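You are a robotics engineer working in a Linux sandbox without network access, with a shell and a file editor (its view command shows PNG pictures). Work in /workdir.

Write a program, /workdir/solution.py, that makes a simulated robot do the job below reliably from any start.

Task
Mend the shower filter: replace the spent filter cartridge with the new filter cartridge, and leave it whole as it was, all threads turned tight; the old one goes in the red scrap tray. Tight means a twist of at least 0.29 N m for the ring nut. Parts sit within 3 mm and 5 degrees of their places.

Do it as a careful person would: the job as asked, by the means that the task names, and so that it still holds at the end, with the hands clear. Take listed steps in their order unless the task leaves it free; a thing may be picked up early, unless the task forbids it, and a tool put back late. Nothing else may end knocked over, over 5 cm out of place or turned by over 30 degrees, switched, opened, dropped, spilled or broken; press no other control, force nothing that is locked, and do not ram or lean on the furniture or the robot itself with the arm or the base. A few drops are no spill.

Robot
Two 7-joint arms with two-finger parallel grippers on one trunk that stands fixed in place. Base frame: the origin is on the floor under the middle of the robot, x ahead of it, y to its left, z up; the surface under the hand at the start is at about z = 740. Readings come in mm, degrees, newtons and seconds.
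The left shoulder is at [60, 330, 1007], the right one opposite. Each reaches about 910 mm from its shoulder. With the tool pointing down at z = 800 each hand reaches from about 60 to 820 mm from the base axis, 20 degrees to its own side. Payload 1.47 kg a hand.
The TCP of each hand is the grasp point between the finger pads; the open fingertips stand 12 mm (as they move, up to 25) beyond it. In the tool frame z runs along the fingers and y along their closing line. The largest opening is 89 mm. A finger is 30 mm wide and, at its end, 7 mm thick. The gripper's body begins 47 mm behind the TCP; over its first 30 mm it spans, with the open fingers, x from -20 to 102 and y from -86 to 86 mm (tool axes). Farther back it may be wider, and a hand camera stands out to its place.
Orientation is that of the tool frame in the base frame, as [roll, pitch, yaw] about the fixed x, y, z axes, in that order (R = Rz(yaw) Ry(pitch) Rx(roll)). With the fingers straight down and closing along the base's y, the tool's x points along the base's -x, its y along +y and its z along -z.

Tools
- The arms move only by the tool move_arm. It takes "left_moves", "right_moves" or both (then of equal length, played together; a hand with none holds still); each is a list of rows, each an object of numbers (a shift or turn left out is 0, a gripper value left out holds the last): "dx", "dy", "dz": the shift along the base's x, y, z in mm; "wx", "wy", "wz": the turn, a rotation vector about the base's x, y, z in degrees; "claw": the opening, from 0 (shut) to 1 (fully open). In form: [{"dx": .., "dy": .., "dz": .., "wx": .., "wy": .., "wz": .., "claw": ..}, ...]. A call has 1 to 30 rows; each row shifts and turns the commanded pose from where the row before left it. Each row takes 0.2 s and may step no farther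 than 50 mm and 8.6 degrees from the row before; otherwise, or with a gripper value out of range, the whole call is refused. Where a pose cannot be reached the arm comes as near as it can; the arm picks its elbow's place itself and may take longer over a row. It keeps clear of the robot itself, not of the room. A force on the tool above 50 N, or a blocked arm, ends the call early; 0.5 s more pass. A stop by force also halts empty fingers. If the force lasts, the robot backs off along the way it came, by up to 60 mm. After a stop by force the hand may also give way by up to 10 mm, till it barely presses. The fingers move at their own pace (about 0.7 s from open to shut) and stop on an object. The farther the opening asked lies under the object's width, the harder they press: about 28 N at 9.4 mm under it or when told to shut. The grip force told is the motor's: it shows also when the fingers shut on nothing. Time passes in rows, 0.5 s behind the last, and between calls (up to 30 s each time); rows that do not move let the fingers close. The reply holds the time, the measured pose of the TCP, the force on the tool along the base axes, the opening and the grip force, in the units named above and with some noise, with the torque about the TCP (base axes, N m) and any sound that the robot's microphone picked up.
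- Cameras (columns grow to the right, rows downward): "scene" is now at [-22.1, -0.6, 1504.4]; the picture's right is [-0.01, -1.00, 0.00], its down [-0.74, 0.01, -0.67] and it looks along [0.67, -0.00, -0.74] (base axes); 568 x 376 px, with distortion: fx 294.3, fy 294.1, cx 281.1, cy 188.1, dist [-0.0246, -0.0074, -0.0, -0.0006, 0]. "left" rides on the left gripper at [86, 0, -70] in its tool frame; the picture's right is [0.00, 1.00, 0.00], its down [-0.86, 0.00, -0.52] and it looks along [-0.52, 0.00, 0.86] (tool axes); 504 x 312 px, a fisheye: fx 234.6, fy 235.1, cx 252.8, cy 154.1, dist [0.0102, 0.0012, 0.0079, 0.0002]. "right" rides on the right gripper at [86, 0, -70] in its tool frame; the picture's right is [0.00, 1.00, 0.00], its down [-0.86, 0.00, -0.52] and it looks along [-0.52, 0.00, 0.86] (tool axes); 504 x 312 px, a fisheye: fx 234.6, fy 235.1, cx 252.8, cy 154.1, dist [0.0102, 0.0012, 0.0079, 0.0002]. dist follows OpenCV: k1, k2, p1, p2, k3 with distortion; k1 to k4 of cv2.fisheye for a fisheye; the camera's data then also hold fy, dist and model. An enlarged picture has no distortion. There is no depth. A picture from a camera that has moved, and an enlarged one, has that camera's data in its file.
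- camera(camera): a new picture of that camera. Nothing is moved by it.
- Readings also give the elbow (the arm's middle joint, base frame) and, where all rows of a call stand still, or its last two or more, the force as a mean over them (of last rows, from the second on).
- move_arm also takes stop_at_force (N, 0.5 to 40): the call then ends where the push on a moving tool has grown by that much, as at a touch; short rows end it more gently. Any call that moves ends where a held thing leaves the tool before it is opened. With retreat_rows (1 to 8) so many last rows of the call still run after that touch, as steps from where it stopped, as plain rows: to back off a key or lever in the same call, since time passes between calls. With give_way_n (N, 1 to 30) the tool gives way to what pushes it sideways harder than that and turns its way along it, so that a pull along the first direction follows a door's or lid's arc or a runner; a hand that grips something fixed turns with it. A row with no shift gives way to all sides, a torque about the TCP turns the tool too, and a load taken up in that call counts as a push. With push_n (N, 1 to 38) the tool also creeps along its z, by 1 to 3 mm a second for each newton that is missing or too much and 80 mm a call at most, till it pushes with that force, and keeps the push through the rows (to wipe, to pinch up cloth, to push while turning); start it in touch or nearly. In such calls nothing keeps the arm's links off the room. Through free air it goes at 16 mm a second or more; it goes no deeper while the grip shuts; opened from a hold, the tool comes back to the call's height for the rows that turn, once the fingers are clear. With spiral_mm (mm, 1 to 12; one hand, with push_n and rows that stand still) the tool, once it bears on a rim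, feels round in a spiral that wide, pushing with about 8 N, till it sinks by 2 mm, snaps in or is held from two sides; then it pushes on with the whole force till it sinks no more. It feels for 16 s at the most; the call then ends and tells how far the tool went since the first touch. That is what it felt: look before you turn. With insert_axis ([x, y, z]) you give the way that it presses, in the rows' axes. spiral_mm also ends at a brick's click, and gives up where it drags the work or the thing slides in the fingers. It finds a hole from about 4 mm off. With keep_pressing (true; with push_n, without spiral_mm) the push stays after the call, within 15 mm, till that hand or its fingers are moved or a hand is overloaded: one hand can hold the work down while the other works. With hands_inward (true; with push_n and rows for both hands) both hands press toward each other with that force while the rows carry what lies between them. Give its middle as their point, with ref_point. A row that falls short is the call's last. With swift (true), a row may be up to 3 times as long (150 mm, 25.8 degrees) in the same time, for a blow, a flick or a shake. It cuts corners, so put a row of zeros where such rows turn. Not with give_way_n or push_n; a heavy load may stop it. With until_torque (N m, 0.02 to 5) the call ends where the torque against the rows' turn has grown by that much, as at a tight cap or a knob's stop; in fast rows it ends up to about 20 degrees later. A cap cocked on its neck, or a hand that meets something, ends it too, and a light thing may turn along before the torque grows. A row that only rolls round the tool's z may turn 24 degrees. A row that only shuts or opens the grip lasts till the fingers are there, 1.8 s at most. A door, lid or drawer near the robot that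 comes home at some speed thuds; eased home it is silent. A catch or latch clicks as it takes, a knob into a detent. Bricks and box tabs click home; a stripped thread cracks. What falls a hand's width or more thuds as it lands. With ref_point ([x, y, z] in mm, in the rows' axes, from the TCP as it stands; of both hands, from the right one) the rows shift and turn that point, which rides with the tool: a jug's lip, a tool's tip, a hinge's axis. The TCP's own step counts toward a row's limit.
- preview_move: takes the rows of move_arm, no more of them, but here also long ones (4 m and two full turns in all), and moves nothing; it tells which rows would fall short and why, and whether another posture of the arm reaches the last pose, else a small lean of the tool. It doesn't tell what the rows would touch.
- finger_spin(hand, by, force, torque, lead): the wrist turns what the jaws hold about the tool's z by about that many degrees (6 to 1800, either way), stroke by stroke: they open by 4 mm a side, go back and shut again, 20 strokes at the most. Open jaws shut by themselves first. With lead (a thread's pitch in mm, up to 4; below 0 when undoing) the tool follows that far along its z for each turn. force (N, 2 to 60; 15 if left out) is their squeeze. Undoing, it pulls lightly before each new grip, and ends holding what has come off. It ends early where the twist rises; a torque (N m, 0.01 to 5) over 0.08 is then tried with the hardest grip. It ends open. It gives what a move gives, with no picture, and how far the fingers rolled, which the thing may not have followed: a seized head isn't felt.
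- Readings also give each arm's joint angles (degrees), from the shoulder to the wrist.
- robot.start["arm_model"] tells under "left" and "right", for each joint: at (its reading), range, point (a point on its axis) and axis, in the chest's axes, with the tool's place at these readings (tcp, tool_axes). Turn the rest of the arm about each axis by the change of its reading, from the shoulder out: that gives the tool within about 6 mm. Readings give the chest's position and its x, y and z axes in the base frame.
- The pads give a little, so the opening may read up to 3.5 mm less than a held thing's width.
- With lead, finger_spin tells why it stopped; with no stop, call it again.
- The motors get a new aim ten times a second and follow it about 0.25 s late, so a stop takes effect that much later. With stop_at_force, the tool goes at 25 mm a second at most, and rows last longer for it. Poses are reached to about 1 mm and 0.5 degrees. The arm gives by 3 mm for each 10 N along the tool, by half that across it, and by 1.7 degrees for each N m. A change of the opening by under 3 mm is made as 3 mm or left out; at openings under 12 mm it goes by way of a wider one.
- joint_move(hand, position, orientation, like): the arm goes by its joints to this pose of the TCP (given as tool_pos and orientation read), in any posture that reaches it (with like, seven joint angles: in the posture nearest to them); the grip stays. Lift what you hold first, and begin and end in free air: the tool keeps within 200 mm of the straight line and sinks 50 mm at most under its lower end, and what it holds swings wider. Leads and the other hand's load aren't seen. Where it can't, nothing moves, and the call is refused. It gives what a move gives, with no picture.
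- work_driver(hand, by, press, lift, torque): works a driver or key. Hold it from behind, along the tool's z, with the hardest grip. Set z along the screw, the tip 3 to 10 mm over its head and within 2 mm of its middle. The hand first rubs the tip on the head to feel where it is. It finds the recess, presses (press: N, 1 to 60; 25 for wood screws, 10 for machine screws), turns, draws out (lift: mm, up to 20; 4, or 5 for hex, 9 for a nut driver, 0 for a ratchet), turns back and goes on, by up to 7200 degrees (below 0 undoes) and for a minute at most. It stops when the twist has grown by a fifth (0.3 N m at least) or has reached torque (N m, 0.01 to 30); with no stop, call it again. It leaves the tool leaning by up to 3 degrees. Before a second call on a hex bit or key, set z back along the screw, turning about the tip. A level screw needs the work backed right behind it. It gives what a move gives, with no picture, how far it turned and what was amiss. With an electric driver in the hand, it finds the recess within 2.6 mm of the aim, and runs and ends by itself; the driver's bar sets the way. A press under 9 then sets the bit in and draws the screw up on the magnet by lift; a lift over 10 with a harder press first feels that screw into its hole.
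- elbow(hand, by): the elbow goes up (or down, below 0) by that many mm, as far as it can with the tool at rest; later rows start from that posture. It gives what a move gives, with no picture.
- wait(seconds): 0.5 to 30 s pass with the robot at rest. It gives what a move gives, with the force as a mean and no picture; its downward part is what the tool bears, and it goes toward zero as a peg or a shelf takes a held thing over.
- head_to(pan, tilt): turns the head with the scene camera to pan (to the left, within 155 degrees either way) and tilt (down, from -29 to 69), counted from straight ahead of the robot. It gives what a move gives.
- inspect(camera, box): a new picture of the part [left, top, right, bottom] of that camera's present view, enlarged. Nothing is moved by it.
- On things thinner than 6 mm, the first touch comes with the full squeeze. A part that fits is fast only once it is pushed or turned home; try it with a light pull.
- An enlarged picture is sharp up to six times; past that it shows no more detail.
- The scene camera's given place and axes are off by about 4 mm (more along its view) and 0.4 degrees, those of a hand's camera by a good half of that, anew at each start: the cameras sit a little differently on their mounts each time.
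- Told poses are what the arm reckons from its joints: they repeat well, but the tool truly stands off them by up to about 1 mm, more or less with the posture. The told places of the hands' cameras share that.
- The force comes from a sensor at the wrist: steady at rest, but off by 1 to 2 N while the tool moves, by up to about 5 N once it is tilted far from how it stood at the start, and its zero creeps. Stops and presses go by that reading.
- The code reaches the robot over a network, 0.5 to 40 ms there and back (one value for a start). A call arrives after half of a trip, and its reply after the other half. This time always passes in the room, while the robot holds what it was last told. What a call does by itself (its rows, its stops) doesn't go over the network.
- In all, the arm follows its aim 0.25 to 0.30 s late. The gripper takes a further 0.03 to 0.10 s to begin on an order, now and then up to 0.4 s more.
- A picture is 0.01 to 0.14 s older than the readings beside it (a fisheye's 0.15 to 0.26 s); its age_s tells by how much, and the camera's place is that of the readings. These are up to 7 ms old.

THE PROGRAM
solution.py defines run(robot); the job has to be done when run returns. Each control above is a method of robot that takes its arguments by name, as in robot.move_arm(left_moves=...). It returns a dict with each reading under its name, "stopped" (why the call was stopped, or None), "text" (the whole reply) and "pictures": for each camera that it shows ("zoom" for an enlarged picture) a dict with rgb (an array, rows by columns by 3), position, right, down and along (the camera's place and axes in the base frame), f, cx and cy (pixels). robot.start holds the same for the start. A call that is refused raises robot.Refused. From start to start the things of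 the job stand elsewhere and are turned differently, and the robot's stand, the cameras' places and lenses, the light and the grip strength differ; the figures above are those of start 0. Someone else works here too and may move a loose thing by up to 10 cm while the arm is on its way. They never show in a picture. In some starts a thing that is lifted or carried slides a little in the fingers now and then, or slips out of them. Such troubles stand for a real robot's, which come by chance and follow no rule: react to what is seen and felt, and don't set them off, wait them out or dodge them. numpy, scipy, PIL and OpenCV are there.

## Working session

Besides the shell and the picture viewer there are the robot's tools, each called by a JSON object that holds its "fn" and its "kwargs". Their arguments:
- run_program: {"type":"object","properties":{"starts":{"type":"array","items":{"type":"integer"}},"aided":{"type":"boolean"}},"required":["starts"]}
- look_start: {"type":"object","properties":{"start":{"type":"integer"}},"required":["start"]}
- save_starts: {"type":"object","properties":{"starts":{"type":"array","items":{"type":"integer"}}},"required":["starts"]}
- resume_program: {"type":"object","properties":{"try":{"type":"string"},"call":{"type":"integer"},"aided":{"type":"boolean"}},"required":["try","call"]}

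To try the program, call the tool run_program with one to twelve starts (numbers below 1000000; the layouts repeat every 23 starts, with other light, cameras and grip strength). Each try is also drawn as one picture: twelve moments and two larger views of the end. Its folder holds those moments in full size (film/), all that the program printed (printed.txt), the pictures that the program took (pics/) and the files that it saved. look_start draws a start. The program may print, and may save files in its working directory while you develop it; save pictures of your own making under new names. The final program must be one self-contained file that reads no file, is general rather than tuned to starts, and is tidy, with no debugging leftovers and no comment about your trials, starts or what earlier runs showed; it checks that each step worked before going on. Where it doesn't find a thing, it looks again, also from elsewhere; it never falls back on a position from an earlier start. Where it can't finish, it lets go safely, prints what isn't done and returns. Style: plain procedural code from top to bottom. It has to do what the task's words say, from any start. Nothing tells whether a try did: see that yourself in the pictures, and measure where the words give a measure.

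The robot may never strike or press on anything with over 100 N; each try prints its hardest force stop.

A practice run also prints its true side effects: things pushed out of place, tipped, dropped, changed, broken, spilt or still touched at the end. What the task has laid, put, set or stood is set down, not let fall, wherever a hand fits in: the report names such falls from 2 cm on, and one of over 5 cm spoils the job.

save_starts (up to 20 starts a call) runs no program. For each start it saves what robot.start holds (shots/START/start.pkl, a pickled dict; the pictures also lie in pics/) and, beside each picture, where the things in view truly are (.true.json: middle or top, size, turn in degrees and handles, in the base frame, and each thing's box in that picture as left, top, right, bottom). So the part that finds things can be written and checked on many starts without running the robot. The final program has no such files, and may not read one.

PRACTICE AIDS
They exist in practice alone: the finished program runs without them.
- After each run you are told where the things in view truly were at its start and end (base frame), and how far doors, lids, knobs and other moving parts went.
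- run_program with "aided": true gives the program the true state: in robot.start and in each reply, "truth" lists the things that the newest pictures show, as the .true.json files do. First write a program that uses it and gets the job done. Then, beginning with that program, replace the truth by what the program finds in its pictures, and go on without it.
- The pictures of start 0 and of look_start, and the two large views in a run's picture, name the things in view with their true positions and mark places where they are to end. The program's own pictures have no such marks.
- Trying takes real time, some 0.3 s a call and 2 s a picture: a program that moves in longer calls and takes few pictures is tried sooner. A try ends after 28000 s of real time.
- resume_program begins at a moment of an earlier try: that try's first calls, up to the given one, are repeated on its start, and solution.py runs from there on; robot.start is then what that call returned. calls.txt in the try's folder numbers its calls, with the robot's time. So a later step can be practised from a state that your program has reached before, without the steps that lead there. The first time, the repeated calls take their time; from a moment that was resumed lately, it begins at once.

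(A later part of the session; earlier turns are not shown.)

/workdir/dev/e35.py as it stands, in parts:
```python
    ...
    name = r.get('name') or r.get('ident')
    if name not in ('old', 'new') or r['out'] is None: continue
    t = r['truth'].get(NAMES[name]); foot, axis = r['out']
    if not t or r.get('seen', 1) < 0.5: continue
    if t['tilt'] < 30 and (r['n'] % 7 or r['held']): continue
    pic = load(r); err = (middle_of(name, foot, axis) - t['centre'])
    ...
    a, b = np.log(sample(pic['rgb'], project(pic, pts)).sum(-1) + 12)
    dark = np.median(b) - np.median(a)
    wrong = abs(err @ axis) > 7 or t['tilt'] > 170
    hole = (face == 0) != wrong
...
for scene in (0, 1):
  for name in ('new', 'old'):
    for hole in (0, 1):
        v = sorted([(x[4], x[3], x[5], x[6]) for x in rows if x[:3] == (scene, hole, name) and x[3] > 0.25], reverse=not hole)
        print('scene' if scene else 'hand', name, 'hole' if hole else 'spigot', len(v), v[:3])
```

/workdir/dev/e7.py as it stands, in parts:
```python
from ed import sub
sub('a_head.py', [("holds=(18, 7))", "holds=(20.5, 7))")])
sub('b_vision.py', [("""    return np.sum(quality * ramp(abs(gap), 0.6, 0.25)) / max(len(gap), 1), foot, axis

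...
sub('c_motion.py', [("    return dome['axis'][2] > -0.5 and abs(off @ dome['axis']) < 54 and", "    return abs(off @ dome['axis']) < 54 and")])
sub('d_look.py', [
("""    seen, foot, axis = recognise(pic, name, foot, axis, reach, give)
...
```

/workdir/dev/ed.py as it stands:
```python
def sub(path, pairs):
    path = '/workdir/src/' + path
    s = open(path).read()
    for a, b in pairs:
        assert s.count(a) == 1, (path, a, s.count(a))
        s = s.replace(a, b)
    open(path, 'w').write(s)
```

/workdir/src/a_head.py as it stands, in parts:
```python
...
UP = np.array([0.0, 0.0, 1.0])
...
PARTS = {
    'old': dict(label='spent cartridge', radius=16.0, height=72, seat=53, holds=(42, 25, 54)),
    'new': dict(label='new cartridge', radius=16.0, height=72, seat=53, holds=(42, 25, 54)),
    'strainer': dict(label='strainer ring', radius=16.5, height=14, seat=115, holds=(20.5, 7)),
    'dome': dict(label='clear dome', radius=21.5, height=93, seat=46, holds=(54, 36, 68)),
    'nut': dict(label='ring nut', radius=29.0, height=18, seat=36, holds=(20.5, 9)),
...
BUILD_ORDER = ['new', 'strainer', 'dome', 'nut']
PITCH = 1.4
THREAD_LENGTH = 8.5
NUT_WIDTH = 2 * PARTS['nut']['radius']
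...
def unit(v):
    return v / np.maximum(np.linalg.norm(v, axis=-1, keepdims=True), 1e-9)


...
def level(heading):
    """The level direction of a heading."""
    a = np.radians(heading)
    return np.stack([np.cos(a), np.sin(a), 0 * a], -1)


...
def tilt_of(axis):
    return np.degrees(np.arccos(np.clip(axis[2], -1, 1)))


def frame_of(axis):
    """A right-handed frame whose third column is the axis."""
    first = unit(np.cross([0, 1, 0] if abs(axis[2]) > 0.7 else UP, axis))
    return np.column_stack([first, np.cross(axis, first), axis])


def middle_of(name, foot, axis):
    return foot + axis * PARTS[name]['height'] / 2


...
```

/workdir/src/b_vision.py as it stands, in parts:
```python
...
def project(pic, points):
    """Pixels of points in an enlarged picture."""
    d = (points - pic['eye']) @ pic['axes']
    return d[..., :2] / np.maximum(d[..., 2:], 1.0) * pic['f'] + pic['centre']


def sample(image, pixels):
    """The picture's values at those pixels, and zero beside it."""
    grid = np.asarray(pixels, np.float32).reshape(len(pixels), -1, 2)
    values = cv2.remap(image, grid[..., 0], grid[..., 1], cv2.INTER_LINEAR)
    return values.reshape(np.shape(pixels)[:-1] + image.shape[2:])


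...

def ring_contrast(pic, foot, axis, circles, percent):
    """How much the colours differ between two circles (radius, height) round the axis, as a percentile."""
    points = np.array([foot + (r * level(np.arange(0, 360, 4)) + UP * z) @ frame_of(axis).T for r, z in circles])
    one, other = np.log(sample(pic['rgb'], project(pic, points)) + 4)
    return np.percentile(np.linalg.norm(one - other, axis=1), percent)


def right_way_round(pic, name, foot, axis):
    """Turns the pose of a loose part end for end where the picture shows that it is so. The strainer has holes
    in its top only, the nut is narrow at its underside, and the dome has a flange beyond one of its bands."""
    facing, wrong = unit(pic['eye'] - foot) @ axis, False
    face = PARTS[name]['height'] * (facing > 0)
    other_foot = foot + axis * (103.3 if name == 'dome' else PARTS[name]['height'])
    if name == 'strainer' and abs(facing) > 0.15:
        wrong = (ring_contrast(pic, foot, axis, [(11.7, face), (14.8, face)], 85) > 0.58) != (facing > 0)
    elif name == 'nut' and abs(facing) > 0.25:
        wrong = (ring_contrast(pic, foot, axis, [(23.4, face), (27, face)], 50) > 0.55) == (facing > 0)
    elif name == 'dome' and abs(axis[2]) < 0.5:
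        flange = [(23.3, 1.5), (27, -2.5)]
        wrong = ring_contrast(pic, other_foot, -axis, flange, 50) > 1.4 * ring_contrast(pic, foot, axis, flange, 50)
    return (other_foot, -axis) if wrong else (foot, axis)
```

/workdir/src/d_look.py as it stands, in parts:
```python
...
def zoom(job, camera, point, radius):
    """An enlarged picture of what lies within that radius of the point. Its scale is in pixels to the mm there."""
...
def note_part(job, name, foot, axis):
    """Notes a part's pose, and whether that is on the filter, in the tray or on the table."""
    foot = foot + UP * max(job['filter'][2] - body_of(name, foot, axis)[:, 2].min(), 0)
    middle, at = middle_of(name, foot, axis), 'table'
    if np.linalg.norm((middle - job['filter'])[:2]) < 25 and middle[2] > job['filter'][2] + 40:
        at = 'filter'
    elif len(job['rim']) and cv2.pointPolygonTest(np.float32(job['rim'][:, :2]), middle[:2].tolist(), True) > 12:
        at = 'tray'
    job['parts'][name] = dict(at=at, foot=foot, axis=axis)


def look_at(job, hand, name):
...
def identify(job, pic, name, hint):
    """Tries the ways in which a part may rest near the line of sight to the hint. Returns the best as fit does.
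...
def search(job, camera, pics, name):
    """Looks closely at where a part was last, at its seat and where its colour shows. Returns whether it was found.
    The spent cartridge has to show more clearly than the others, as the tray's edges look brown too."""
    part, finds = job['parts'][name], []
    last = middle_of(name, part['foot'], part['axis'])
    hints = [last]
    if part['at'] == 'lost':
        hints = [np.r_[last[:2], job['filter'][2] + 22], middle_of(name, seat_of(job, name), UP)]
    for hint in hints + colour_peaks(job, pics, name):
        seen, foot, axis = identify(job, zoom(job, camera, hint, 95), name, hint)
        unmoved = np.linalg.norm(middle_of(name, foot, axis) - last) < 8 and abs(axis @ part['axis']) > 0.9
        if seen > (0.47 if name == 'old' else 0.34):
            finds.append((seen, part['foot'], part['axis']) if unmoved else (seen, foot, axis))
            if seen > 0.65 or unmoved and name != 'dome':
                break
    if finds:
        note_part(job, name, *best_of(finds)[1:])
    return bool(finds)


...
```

View /workdir/m0.png

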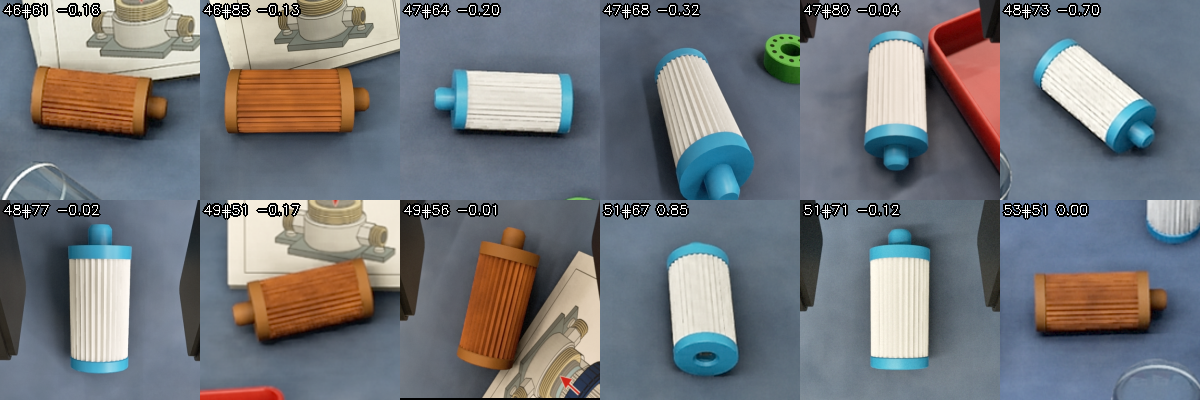

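```bash
cd /workdir/dev && python3 - <<'EOF'
s = open('e35.py').read()
s = s.replace("not in ('old', 'new')", "!= 'new'").replace("(r['n'] % 7 or r['held'])", "(r['n'] % 2 or r['held'])").replace("for name in ('new', 'old')", "for name in ('new',)")
s = s.replace("    dark = np.median(b) - np.median(a)\n", """    pts = np.array([foot + (rr * level(np.arange(0, 360, 10)) + UP * face) @ frame_of(axis).T for rr in (2.5, 11)])
    a, b = np.log(sample(pic['rgb'], project(pic, pts)) + 4) @ [-1, 0, 1]
    dark = 1 - np.percentile(a, 15) / np.median(b)
""").replace("x[3] > 0.25", "x[3] > 0.45").replace("v[:3]", "v[:6]")
open('e36.py', 'w').write(s)
EOF
python3 e36.py | tr -d "'"
```

```text
hand new spigot 24 [(0.66, 0.63, 47#92, 90), (0.31, 0.65, 47#83, 90), (0.3, 0.51, 47#68, 90), (0.26, 0.65, 47#81, 90), (0.1, 0.65, 47#82, 90), (0.09, 1.0, 47#96, 0)]
hand new hole 72 [(-0.07, 0.56, 58#270, 180), (-0.05, 0.56, 58#246, 180), (-0.01, 0.56, 58#86, 180), (0.0, 0.57, 58#126, 180), (0.01, 0.56, 58#222, 180), (0.02, 0.55, 58#110, 180)]
scene new spigot 66 [(0.13, 0.77, 52#24, 0), (0.12, 0.77, 52#40, 0), (0.12, 0.77, 52#18, 0), (0.12, 0.77, 52#14, 0), (0.09, 0.77, 57#40, 0), (0.09, 0.75, 56#18, 0)]
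scene new hole 68 [(0.21, 0.54, 47#76, 90), (0.42, 0.52, 58#59, 90), (0.42, 0.55, 51#67, 90), (0.52, 0.58, 51#77, 90), (1.03, 0.83, 58#154, 180), (1.03, 0.83, 58#482, 180)]
```

```bash
cd /workdir/dev && cat > /tmp/p7.py <<'EOF'
from ed import sub
sub('a_head.py', [("PITCH = 1.4\n", "CARTRIDGE_BODY = 62.0\nPITCH = 1.4\n")])
sub('b_vision.py', [
('''def ring_contrast(pic, foot, axis, circles, percent):
    """How much the colours differ between two circles (radius, height) round the axis, as a percentile."""
    points = np.array([foot + (r * level(np.arange(0, 360, 4)) + UP * z) @ frame_of(axis).T for r, z in circles])
    one, other = np.log(sample(pic['rgb'], project(pic, points)) + 4)
''', '''def ring_colours(pic, foot, axis, circles):
    """The colours along circles (radius, height) round the axis."""
    points = np.array([foot + (r * level(np.arange(0, 360, 4)) + UP * z) @ frame_of(axis).T for r, z in circles])
    return sample(pic['rgb'], project(pic, points)) + 4


def ring_contrast(pic, foot, axis, circles, percent):
    """How much the colours differ between two circles, as a percentile."""
    one, other = np.log(ring_colours(pic, foot, axis, circles))
'''),
('''    in its top only, the nut is narrow at its underside, and the dome has a flange beyond one of its bands."""
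    facing, wrong = unit(pic['eye'] - foot) @ axis, False
    face = PARTS[name]['height'] * (facing > 0)
    other_foot = foot + axis * (103.3 if name == 'dome' else PARTS[name]['height'])
''', '''    in its top only, the nut is narrow at its underside, the dome has a flange beyond one of its bands,
    and the cartridge has a dark bore in its foot."""
    length = dict(dome=103.3, new=CARTRIDGE_BODY).get(name, PARTS[name]['height'])
    face = length * ((pic['eye'] - foot) @ axis > length / 2)
    facing, other_foot, wrong = unit(pic['eye'] - foot - face * axis) @ axis, foot + length * axis, False
'''),
('''    elif name == 'dome' and abs(axis[2]) < 0.5:
''', '''    elif name == 'new' and abs(axis[2]) < 0.5 and abs(facing) > 0.47:
        bore, around = np.median(ring_colours(pic, foot, axis, [(2.2, face), (11, face)]).sum(-1), 1)
        wrong = (around > 1.5 * bore) == (facing > 0)
    elif name == 'dome' and abs(axis[2]) < 0.5:
'''),
])
sub('d_look.py', [
('''    """Notes a part's pose, and whether that is on the filter, in the tray or on the table."""
''', '''    """Notes a part's pose, and whether that is on the filter, in the tray or on the table.
    A cartridge that seems to float over the table stands on its spigot."""
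'''),
('''        at = 'tray'
''', '''        at = 'tray'
    elif name in ('old', 'new') and tilt_of(axis) < 8 and 7 < foot[2] - job['filter'][2] < 13:
        foot, axis = foot + CARTRIDGE_BODY * axis, -axis
'''),
('''        seen, foot, axis = identify(job, zoom(job, camera, hint, 95), name, hint)
        unmoved = np.linalg.norm(middle_of(name, foot, axis) - last) < 8 and abs(axis @ part['axis']) > 0.9
''', '''        pic = zoom(job, camera, hint, 95)
        seen, foot, axis = identify(job, pic, name, hint)
        moved = middle_of(name, foot, axis) - last
        if part['at'] != 'lost':
            moved = np.cross(moved, unit(last - pic['eye']))
        unmoved = np.linalg.norm(moved) < 9 and abs(axis @ part['axis']) > 0.9
'''),
])
EOF
PYTHONPATH=. python3 /tmp/p7.py; cd ..; grep -B60 "dome did not go down" runs/052_start60/log.txt | grep -E "pick_up| [lr] (dome|strainer|new) seen|let_go|lower|F \[" | cut -c1-150 | sed "s/\['stopped in row.*//" | head -24; grep "== stock" runs/052_start58/log.txt | sed -n 6,9p
```

```text
pick_up t=628 old left [637.2 -19.2 768.6 157.6 -12. ] twist 189 hold 42
lower t=667 [748.2 113.7 775.9 229.3 -13.5] twist 247 now [ 748.4  113.5  805.3 -130.8  -13.7] held [-43.   -0.3   8.5] False
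let_go t=672 [ 748.8  113.5  776.8 -130.3  -13.6]
pick_up t=684 new right [ 561.6 -158.8  791.5  -14.6   35. ] twist 33 hold 42
   #70 r new seen 0.91 [ 569.7 -159.7  739.5] tilt 0.0 moved [0.  1.1 1.9] | true [571.0, -159.0, 776.0] tilt 0 err [-1.3 -0.7 -0.5]
   #71 r new seen 0.56 [ 570.7 -160.2  739.6] tilt 0.0 moved [ 1.  -0.4  0.1] | true [571.0, -159.0, 776.0] tilt 0 err [-0.3 -1.1 -0.4]
   #72 r new seen 0.45 [ 570.8 -159.4  755.9] tilt 0.2 moved [ 0.1  0.8 -0.2] | true [571.0, -159.0, 792.0] tilt 0 err [-0.3 -0.3 -0.1]
   #73 r new seen 0.42 [ 707.3 -150.3  832.9] tilt 0.3 moved [ 0.2 -0.2  0.1] | true [708.0, -150.0, 871.0] tilt 0 err [-0.8 -0.5 -2.1]
lower t=712 [ 700.6 -144.   845.1  -47.5   34.8] twist 64 now [ 700.2 -144.4  886.9  -47.2   35.1] held [23.7  0.8 49.8] False
let_go t=717 [ 700.6 -143.9  845.6  -47.3   35.1]
   #74 r new seen 0.85 [ 707.  -149.7  791.1] tilt 0.3 moved [-0.5  0.5 -0.1] | true [708.0, -149.0, 829.0] tilt 0 err [-1.1 -0.5 -1.9]
pick_up t=727 strainer right [ 445.  -160.1  771.2  -19.8   25. ] twist 44 hold 20.5
   #81 r strainer seen 0.97 [ 450.1 -159.6  740. ] tilt 0.0 moved [-0.7  2.5  2.4] | true [451.0, -160.0, 747.0] tilt 0 err [-0.9  0.4  0. ]
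   #82 r strainer seen 1.00 [ 451.6 -159.8  740. ] tilt 0.0 moved [ 1.5 -0.1  0. ] | true [451.0, -160.0, 747.0] tilt 0 err [0.6 0.2 0. ]
   #83 r strainer seen 0.83 [ 451.1 -160.1  755.5] tilt 0.4 moved [0.5 0.6 0.1] | true [451.0, -159.0, 763.0] tilt 1 err [ 0.2 -1.1 -0.5]
   #84 r strainer seen 0.85 [ 707.1 -149.6  893.4] tilt 0.5 moved [ 0.3  0.1 -0.3] | true [707.0, -149.0, 903.0] tilt 1 err [ 0.1 -0.6 -2.6]
lower t=755 [ 701.  -147.9  886.4  -27.5   24.9] twist 43 now [ 700.5 -148.   927.   -27.5   24.7] held [ 8.3  1.  33.4] False
let_go t=760 [ 700.8 -147.4  886.6  -27.5   25. ]
   #85 r strainer seen 1.00 [ 706.8 -149.2  852.8] tilt 0.3 moved [-0.2  0.5 -0. ] | true [707.0, -149.0, 862.0] tilt 0 err [-0.2 -0.2 -2.2]
pick_up t=768 dome right [563.1 -15.  805.1 -31.6  35. ] twist 64 hold 54
   #91 r dome seen 0.89 [568.7 -19.3 738.9] tilt 0.0 moved [-1.1 -0.3 -1.1] | true [570.0, -19.0, 786.0] tilt 0 err [-1.3 -0.4 -0.6]
   #92 r dome seen 0.67 [569.4 -19.9 738.3] tilt 0.0 moved [ 0.7 -0.6 -0.6] | true [570.0, -19.0, 786.0] tilt 0 err [-0.6 -0.9 -1.2]
   #93 r dome seen 0.41 [563.  -14.9 748. ] tilt 0.4 moved [ -6.3   5.  -20.1] | true [571.0, -18.0, 790.0] tilt 1 err [-7.9  2.8  4.5]
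   #94 r dome seen 0.26 None | true [713.0, -156.0, 952.0] tilt 1
== stock call 329 t=568 free
== stock call 385 t=649 free
== stock call 398 t=662 free
== stock call 411 t=675 free
```

```bash
cd /workdir && wc -l src/*.py && cat src/a_head.py src/b_vision.py
```

```text
  124 src/a_head.py
  235 src/b_vision.py
  361 src/c_motion.py
  248 src/d_look.py
  369 src/e_task.py
 1337 total
"""Replaces the cartridge of the shower filter, using the scene camera, the hand cameras and touch.

Lengths are in mm, angles in degrees. A pose of a hand is [x, y, z, heading, lean]: the fingers close
level and across the heading, and point down and, by the lean, along the heading.
A part is told by the middle of its foot and by its axis, which points from the foot to the top.
"""
import itertools

import cv2
import numpy as np
from scipy.spatial.transform import Rotation

UP = np.array([0.0, 0.0, 1.0])
SIDE = {'left': 1, 'right': -1}
TABLE_GUESS = 740.0

# seat: the foot's height over the table in the whole filter; holds: where the pads may grip, over the foot.
PARTS = {
    'old': dict(label='spent cartridge', radius=16.0, height=72, seat=53, holds=(42, 25, 54)),
    'new': dict(label='new cartridge', radius=16.0, height=72, seat=53, holds=(42, 25, 54)),
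    'strainer': dict(label='strainer ring', radius=16.5, height=14, seat=115, holds=(20.5, 7)),
    'dome': dict(label='clear dome', radius=21.5, height=93, seat=46, holds=(54, 36, 68)),
    'nut': dict(label='ring nut', radius=29.0, height=18, seat=36, holds=(20.5, 9)),
}
BUILD_ORDER = ['new', 'strainer', 'dome', 'nut']
CARTRIDGE_BODY = 62.0
PITCH = 1.4
THREAD_LENGTH = 8.5
NUT_WIDTH = 2 * PARTS['nut']['radius']
NUT_SAG = 12.0
TIGHT = 0.29
GAPE = 17.0


# ---------------------------------------------------------------- geometry

def unit(v):
    return v / np.maximum(np.linalg.norm(v, axis=-1, keepdims=True), 1e-9)


def ramp(x, low, high):
    return np.clip((x - low) / (high - low), 0, 1)


def wrap(angle):
    return (angle + 180) % 360 - 180


def level(heading):
    """The level direction of a heading."""
    a = np.radians(heading)
    return np.stack([np.cos(a), np.sin(a), 0 * a], -1)


def heading_of(v):
    return np.degrees(np.arctan2(v[..., 1], v[..., 0]))


def tilt_of(axis):
    return np.degrees(np.arccos(np.clip(axis[2], -1, 1)))


def frame_of(axis):
    """A right-handed frame whose third column is the axis."""
    first = unit(np.cross([0, 1, 0] if abs(axis[2]) > 0.7 else UP, axis))
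    return np.column_stack([first, np.cross(axis, first), axis])


def middle_of(name, foot, axis):
    return foot + axis * PARTS[name]['height'] / 2


def body_of(name, foot, axis):
    """Points on the mantle of a part."""
    part = PARTS[name]
    ring = part['radius'] * level(np.arange(0, 360, 30)) @ frame_of(axis).T
    return np.vstack([foot + ring + axis * z for z in np.linspace(0, part['height'], 2 + part['height'] // 30)])


def tool_axes(pose):
    return Rotation.from_euler('ZY', [pose[3], -pose[4]], degrees=True).as_matrix() * [-1, 1, -1]


def raised(pose, by):
    return pose + [0, 0, by, 0, 0]


def finger_tip(width):
    """How far the fingertips stand beyond the TCP at that opening."""
    return np.sqrt(55 ** 2 - (width / 2 - 9) ** 2) - 30


def hand_points(width):
    """Points on the fingers, palm, camera and wrist, in the tool frame."""
    half, tip = width / 2, finger_tip(width)
    fingers = [(half, tip), (half + 7, tip), (half, tip - 25), (half + 14, tip - 25), (half + 42, tip - 52),
               (half + 42, -77)]
    points = [(x, side * y, z) for y, z in fingers for x in (-15, 0, 15) for side in (-1, 1)]
    points += [(x, y, -47) for x in (-20, 20) for y in (-40, -20, 0, 20, 40)]
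    points += [(x, y, z) for x, z in ((60, -55), (97, -66), (102, -95)) for y in (-24, 0, 24)]
    points += [(x, y, z) for x, y, _ in 47 * level(np.arange(0, 360, 30)) for z in range(-90, -270, -25)]
    return np.array(points)


def shoulder(hand):
    return np.array([60.0, 330.0 * SIDE[hand], 1007.0])


def twist_of(hand, pose):
    """The heading against the line from the shoulder. The wrist can turn from just over 0 to just under 360."""
    return (SIDE[hand] * (pose[3] - heading_of(pose[:3] - shoulder(hand))) + 5) % 360 - 5


def twisted(hand, point, twist):
    """The heading that has that twist at that point."""
    return heading_of(point - shoulder(hand)) + SIDE[hand] * twist


def spare_reach(hand, pose):
    """How much farther the arm could stretch, at the pose or on the way up from it."""
    along = tool_axes(pose)[:, 2]
    arms = pose[:3] - 247 * along - shoulder(hand) + np.outer([0, 120], UP)
    return 649 - np.hypot(arms @ along, np.linalg.norm(np.cross(arms, along), axis=1) - 76).max()


# ---------------------------------------------------------------- pictures

# Each part is round. Its profile runs from the foot outward and up, as (radius, height, colour of the
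# surface from there to the next point): 1 is the part's own colour, 2 is white and 0 is neither.
CARTRIDGE = [(4.5, 0, 1), (16, 0.01, 1), (16, 5.6, 1), (15.55, 5.61, 2), (15.55, 56, 1), (16, 56.01, 1), (16, 62, 1),
             (6, 62.01, 1), (6, 70.5, 1), (4.9, 72, 1), (0, 72.01, 1)]
PROFILE = {
    'new': CARTRIDGE,
    'old': [(r, z, 1) for r, z, _ in CARTRIDGE],
    'strainer': [(7.2, 0, 1), (16, 0.01, 1), (16.5, 0.5, 1), (16.5, 13.5, 1), (16.2, 14, 1), (7.2, 13.99, 1),
                 (7.2, 0, 1)],
    'nut': [(25.3, 0, 1), (28.2, 0.01, 1), (29, 1, 1), (29, 17.3, 1), (28.6, 18, 1), (22.2, 17.99, 1), (22.2, 15, 1),
            (25.3, 14.99, 1), (25.3, 0, 1)],
    'dome': [(0, 0, 0), (21.7, 0.01, 0), (21.7, 18.2, 1), (21.7, 20, 0), (21.7, 83, 1), (21.7, 85.3, 0), (0, 93, 0)],
}
RIGID = (0.001, 0.001)
TABLE_TINT = np.array([0.8, 1.0, 1.3])
GRID = np.stack(np.meshgrid(np.arange(300, 1050, 3.0), np.arange(-600, 600, 3.0), indexing='ij'), -1)


def project(pic, points):
    """Pixels of points in an enlarged picture."""
    d = (points - pic['eye']) @ pic['axes']
    return d[..., :2] / np.maximum(d[..., 2:], 1.0) * pic['f'] + pic['centre']


def sample(image, pixels):
    """The picture's values at those pixels, and zero beside it."""
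    grid = np.asarray(pixels, np.float32).reshape(len(pixels), -1, 2)
    values = cv2.remap(image, grid[..., 0], grid[..., 1], cv2.INTER_LINEAR)
    return values.reshape(np.shape(pixels)[:-1] + image.shape[2:])


def disc(radius):
    return cv2.getStructuringElement(cv2.MORPH_ELLIPSE, (2 * radius + 1, 2 * radius + 1))


def white_balance(rgb):
    """The gains that give the blue table its usual tint in this camera."""
    rgb = cv2.blur(np.asarray(rgb, np.float32), (5, 5)).reshape(-1, 3) + 4
    tints = rgb / rgb[:, 1:2]
    bluish = (tints[:, 2] > 1.08) & (tints[:, 0] < 0.97) & (rgb[:, 1] > 35)
    return (TABLE_TINT / np.median(tints[bluish], 0) if bluish.any() else np.ones(3)).astype(np.float32)


def colour_map(pic, name):
    """How well each pixel matches the colour of that thing, from 0 to 1. Of the dome, only the bands show."""
    r, g, b = np.moveaxis(np.log(pic['rgb'] + 4), -1, 0)
    red, blue = r - g, b - g
    if name == 'strainer':
        return ramp(np.maximum(red, blue), -0.08, -0.35)
    if name == 'new':
        return ramp(red + blue, -0.1, -0.45) * ramp(blue, 0, 0.2) * ramp(blue, 0.9, 0.7)
    if name == 'nut':
        return ramp(blue, 0.4, 0.6) * ramp(blue + 0.3 * red, 0.25, 0.42)
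    if name == 'old':
        return ramp(red, 0.12, 0.42) * ramp(red + 0.45 * blue, -0.15, 0.1) * ramp(red + blue, 1.3, 0.9)
    if name == 'tray':
        return ramp(red + blue, 0.8, 1.2)
    if name == 'clutter':
        return ramp(red + blue, 0.8, 0.6) * ramp(np.hypot(red + 0.22, blue - 0.25), 0.12, 0.22)
    grey = ramp(np.hypot(red, blue), 0.3, 0.18)
    if name == 'white':
        return grey * ramp(g, 3.7, 4.4)
    band = disc(int(1.6 * pic['scale']) + 1)
    around = cv2.morphologyEx(r, cv2.MORPH_CLOSE, band)
    light = ramp(r - cv2.morphologyEx(r, cv2.MORPH_OPEN, band), 0.06, 0.35) * grey
    return np.maximum(light, ramp(around - r, 0.5, 1.0)) * ramp(around, 3.2, 3.8)


def top_view(pics, name, height):
    """The colour map over GRID, as it would be for flat things at that height."""
    points = np.dstack([GRID, np.full(GRID.shape[:2], height)])
    return np.max([sample(colour_map(pic, name), project(pic, points)) for pic in pics], 0)


def first_hit(name, eye, directions):
    """Casts rays, given in the part's frame, at its profile. Returns the colours that they meet, 0 for a miss."""
    profile = np.array(PROFILE[name], float)
    r0, z0, colour = profile[:-1].T
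    r1, z1, _ = profile[1:].T
    slope = (r1 - r0) / (z1 - z0)
    d = directions[:, None, :]
    k0, k1 = r0 + slope * (eye[2] - z0), slope * d[..., 2]
    a = d[..., 0] ** 2 + d[..., 1] ** 2 - k1 ** 2
    b = d[..., 0] * eye[0] + d[..., 1] * eye[1] - k0 * k1
    c = eye[0] ** 2 + eye[1] ** 2 - k0 ** 2
    root = np.sqrt(np.maximum(b * b - a * c, 0))
    t = np.stack([(-b - root) / a, (-b + root) / a])
    share = (eye[2] + t * d[..., 2] - z0) / (z1 - z0)
    t = np.where((root > 0) & (t > 0) & (share >= 0) & (share <= 1), t, np.inf).min(0)
    return np.where(np.isfinite(t.min(1)), colour[t.argmin(1)], 0)


def outline(name, foot, axis, eye):
    """The points at which a colour of the part ends as seen from eye, the ways out of it, and where it is white."""
    frame = frame_of(axis)
    eye = (eye - foot) @ frame
    profile = np.array(PROFILE[name], float)[:, :2]
    points, tangents = [], []
    for r, z in profile:
        angles = np.linspace(0, 360, int(4 * r), endpoint=False)
        points.append(r * level(angles) + UP * z)
        tangents.append(level(angles + 90))
    for (r0, z0), (r1, z1) in zip(profile[:-1], profile[1:]):
        if r0 == r1 and abs(z1 - z0) > 3 and r0 < np.hypot(*eye[:2]):
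            heights = np.linspace(z0, z1, int(abs(z1 - z0) / 1.5) + 2)[1:-1]
            for side in (-1, 1):
                angle = heading_of(eye) + side * np.degrees(np.arccos(r0 / np.hypot(*eye[:2])))
                points.append(r0 * level(angle) + np.outer(heights, UP))
                tangents.append(np.tile(UP, (len(heights), 1)))
    points = np.vstack(points)
    across = unit(np.cross(np.vstack(tangents), points - eye))
    one, other = (first_hit(name, eye, points + step * across - eye) for step in (-0.08, 0.08))
    leads = (one == 1) | (other == 0)
    edge = one != other
    outward = across * np.where(leads, 1, -1)[:, None]
    return foot + points[edge] @ frame.T, outward[edge] @ frame.T, np.where(leads, one, other)[edge] == 2


def part_colours(pic, name):
    return np.dstack([colour_map(pic, name), colour_map(pic, 'white')])


def shift_grid(spans, step, axes):
    """Shifts of up to the two spans along the first two of the axes."""
    steps = [np.arange(-span, span + 0.01, step) for span in spans]
    return np.stack(np.meshgrid(*steps), -1).reshape(-1, 2) @ axes[:, :2].T


def match(pic, colours, name, foot, axis, shifts, step):
    """How well the part's outline follows the colours at the best of the shifts, and its foot and axis there."""
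    points, outward, white = (values[::2] for values in outline(name, foot, axis, pic['eye']))
    if len(points) < 10:
        return 0, foot, axis
    colours = cv2.GaussianBlur(colours, (0, 0), 0.35 * step * pic['scale'])
    inside, outside = (sample(colours, project(pic, points + outward * by + shifts[:, None]))
                       for by in (-0.6 if name == 'dome' else -step, step + 0.6))
    scores = np.where(white, *(inside - outside).transpose(2, 0, 1)[::-1]).mean(1)
    return scores.max(), foot + shifts[scores.argmax()], axis


def find_edges(pic, colours, white, pixels, normals, reach):
    """Along each normal, the offset (pixels) of the best edge out of the colour, and its quality from 0 to 1."""
    step = max(0.7, reach / 14)
    t = np.arange(-reach - 4 * step, reach + 4.5 * step, step)
    grid = pixels[:, None] + normals[:, None] * t[:, None]
    both, rgb = sample(colours, grid), sample(pic['rgb'], grid)
    colour = np.where(white[:, None], both[..., 1], both[..., 0])
    drop = np.maximum(colour[:, :-6] - colour[:, 6:], 0)
    contrast = np.linalg.norm(rgb[:, 4:-2] - rgb[:, 2:-4], axis=-1)
    t = t[3:-3]
    best = np.clip((np.sqrt(drop) * contrast * np.exp(-(t / reach) ** 2)).argmax(1), 1, len(t) - 2)
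    rows = np.arange(len(best))
    near = contrast[rows[:, None], best[:, None] + [-1, 0, 1]]
    shift = np.clip((near[:, 0] - near[:, 2]) / np.minimum(2 * (near @ [1, -2, 1]), -1e-3), -1, 1)
    inside = ((pixels > 5) & (pixels < np.array(colours.shape[1::-1]) - 6)).all(1)
    return t[best] + shift * step, ramp(drop[rows, best], 0.1, 0.45) * inside


def fit(pic, colours, name, foot, axis, give):
    """Fits a part's outline to a picture. give tells how far (radians) its axis may be off, toward the camera
    and sideways. Returns the share of the outline that was seen, the foot and the axis."""
    drift, firm = np.zeros(5), 1 / np.r_[8, 8, 8, give] ** 2
    for span in np.geomspace(2.6, 0.8, 7):
        middle, side = middle_of(name, foot, axis), pic['axes'][:, 0]
        hinge = unit(side - axis * (axis @ side) + 0.001 * frame_of(axis)[:, 0])
        hinges = np.column_stack([hinge, np.cross(axis, hinge)])
        points, outward, white = outline(name, foot, axis, pic['eye'])
        if len(points) < 20:
            return 0, foot, axis
        pixels = project(pic, points)
        normals = project(pic, points + outward) - pixels
        offset, quality = find_edges(pic, colours, white, pixels, unit(normals), max(2.5, span * pic['scale']))
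        gap = offset / np.maximum(np.linalg.norm(normals, axis=1), 1e-3)
        slopes = np.column_stack([outward, np.cross(points - middle, outward) @ hinges])
        change = np.zeros(5)
        for width in np.array([1.5, 0.7, 0.4, 0.3]) * span:
            weight = quality / (1 + ((gap - slopes @ change) / width) ** 2) ** 2 / (0.5 * span) ** 2
            change = np.linalg.solve(slopes.T @ (slopes * weight[:, None]) + np.diag(firm),
                                     slopes.T @ (weight * gap) - firm * drift)
        drift += change
        axis = Rotation.from_rotvec(hinges @ change[3:]).apply(axis)
        foot = middle + change[:3] - axis * PARTS[name]['height'] / 2
    return np.sum(quality * ramp(abs(gap), 0.6, 0.25)) / len(gap), foot, axis


def best_of(finds):
    return max(finds, key=lambda found: found[0])


def recognise(pic, name, foot, axis, reach, give):
    """The best fit near a pose, as in fit. The axis is kept unless another one fits clearly better."""
    colours, middle = part_colours(pic, name), middle_of(name, foot, axis)
    shifts = shift_grid(reach, 1.5, pic['axes'])
    fits = [fit(pic, colours, name, foot, axis, RIGID)]
    for pitch, slack in ((0, RIGID), (0, give), (-14, give), (14, give))[:1 if give == RIGID else 4]:
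        turned = Rotation.from_rotvec(pitch * pic['axes'][:, 0], degrees=True).apply(axis)
        _, *start = match(pic, colours, name, middle - turned * PARTS[name]['height'] / 2, turned, shifts, 1.0)
        fits.append(fit(pic, colours, name, *start, slack))
    kept, best = best_of(fits[:2]), best_of(fits)
    return best if best[0] > 1.15 * kept[0] + 0.03 else kept


def ring_colours(pic, foot, axis, circles):
    """The colours along circles (radius, height) round the axis."""
    points = np.array([foot + (r * level(np.arange(0, 360, 4)) + UP * z) @ frame_of(axis).T for r, z in circles])
    return sample(pic['rgb'], project(pic, points)) + 4


def ring_contrast(pic, foot, axis, circles, percent):
    """How much the colours differ between two circles, as a percentile."""
    one, other = np.log(ring_colours(pic, foot, axis, circles))
    return np.percentile(np.linalg.norm(one - other, axis=1), percent)


def right_way_round(pic, name, foot, axis):
    """Turns the pose of a loose part end for end where the picture shows that it is so. The strainer has holes
    in its top only, the nut is narrow at its underside, the dome has a flange beyond one of its bands,
    and the cartridge has a dark bore in its foot."""
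    length = dict(dome=103.3, new=CARTRIDGE_BODY).get(name, PARTS[name]['height'])
    face = length * ((pic['eye'] - foot) @ axis > length / 2)
    facing, other_foot, wrong = unit(pic['eye'] - foot - face * axis) @ axis, foot + length * axis, False
    if name == 'strainer' and abs(facing) > 0.15:
        wrong = (ring_contrast(pic, foot, axis, [(11.7, face), (14.8, face)], 85) > 0.58) != (facing > 0)
    elif name == 'nut' and abs(facing) > 0.25:
        wrong = (ring_contrast(pic, foot, axis, [(23.4, face), (27, face)], 50) > 0.55) == (facing > 0)
    elif name == 'new' and abs(axis[2]) < 0.5 and abs(facing) > 0.47:
        bore, around = np.median(ring_colours(pic, foot, axis, [(2.2, face), (11, face)]).sum(-1), 1)
        wrong = (around > 1.5 * bore) == (facing > 0)
    elif name == 'dome' and abs(axis[2]) < 0.5:
        flange = [(23.3, 1.5), (27, -2.5)]
        wrong = ring_contrast(pic, other_foot, -axis, flange, 50) > 1.4 * ring_contrast(pic, foot, axis, flange, 50)
    return (other_foot, -axis) if wrong else (foot, axis)
```

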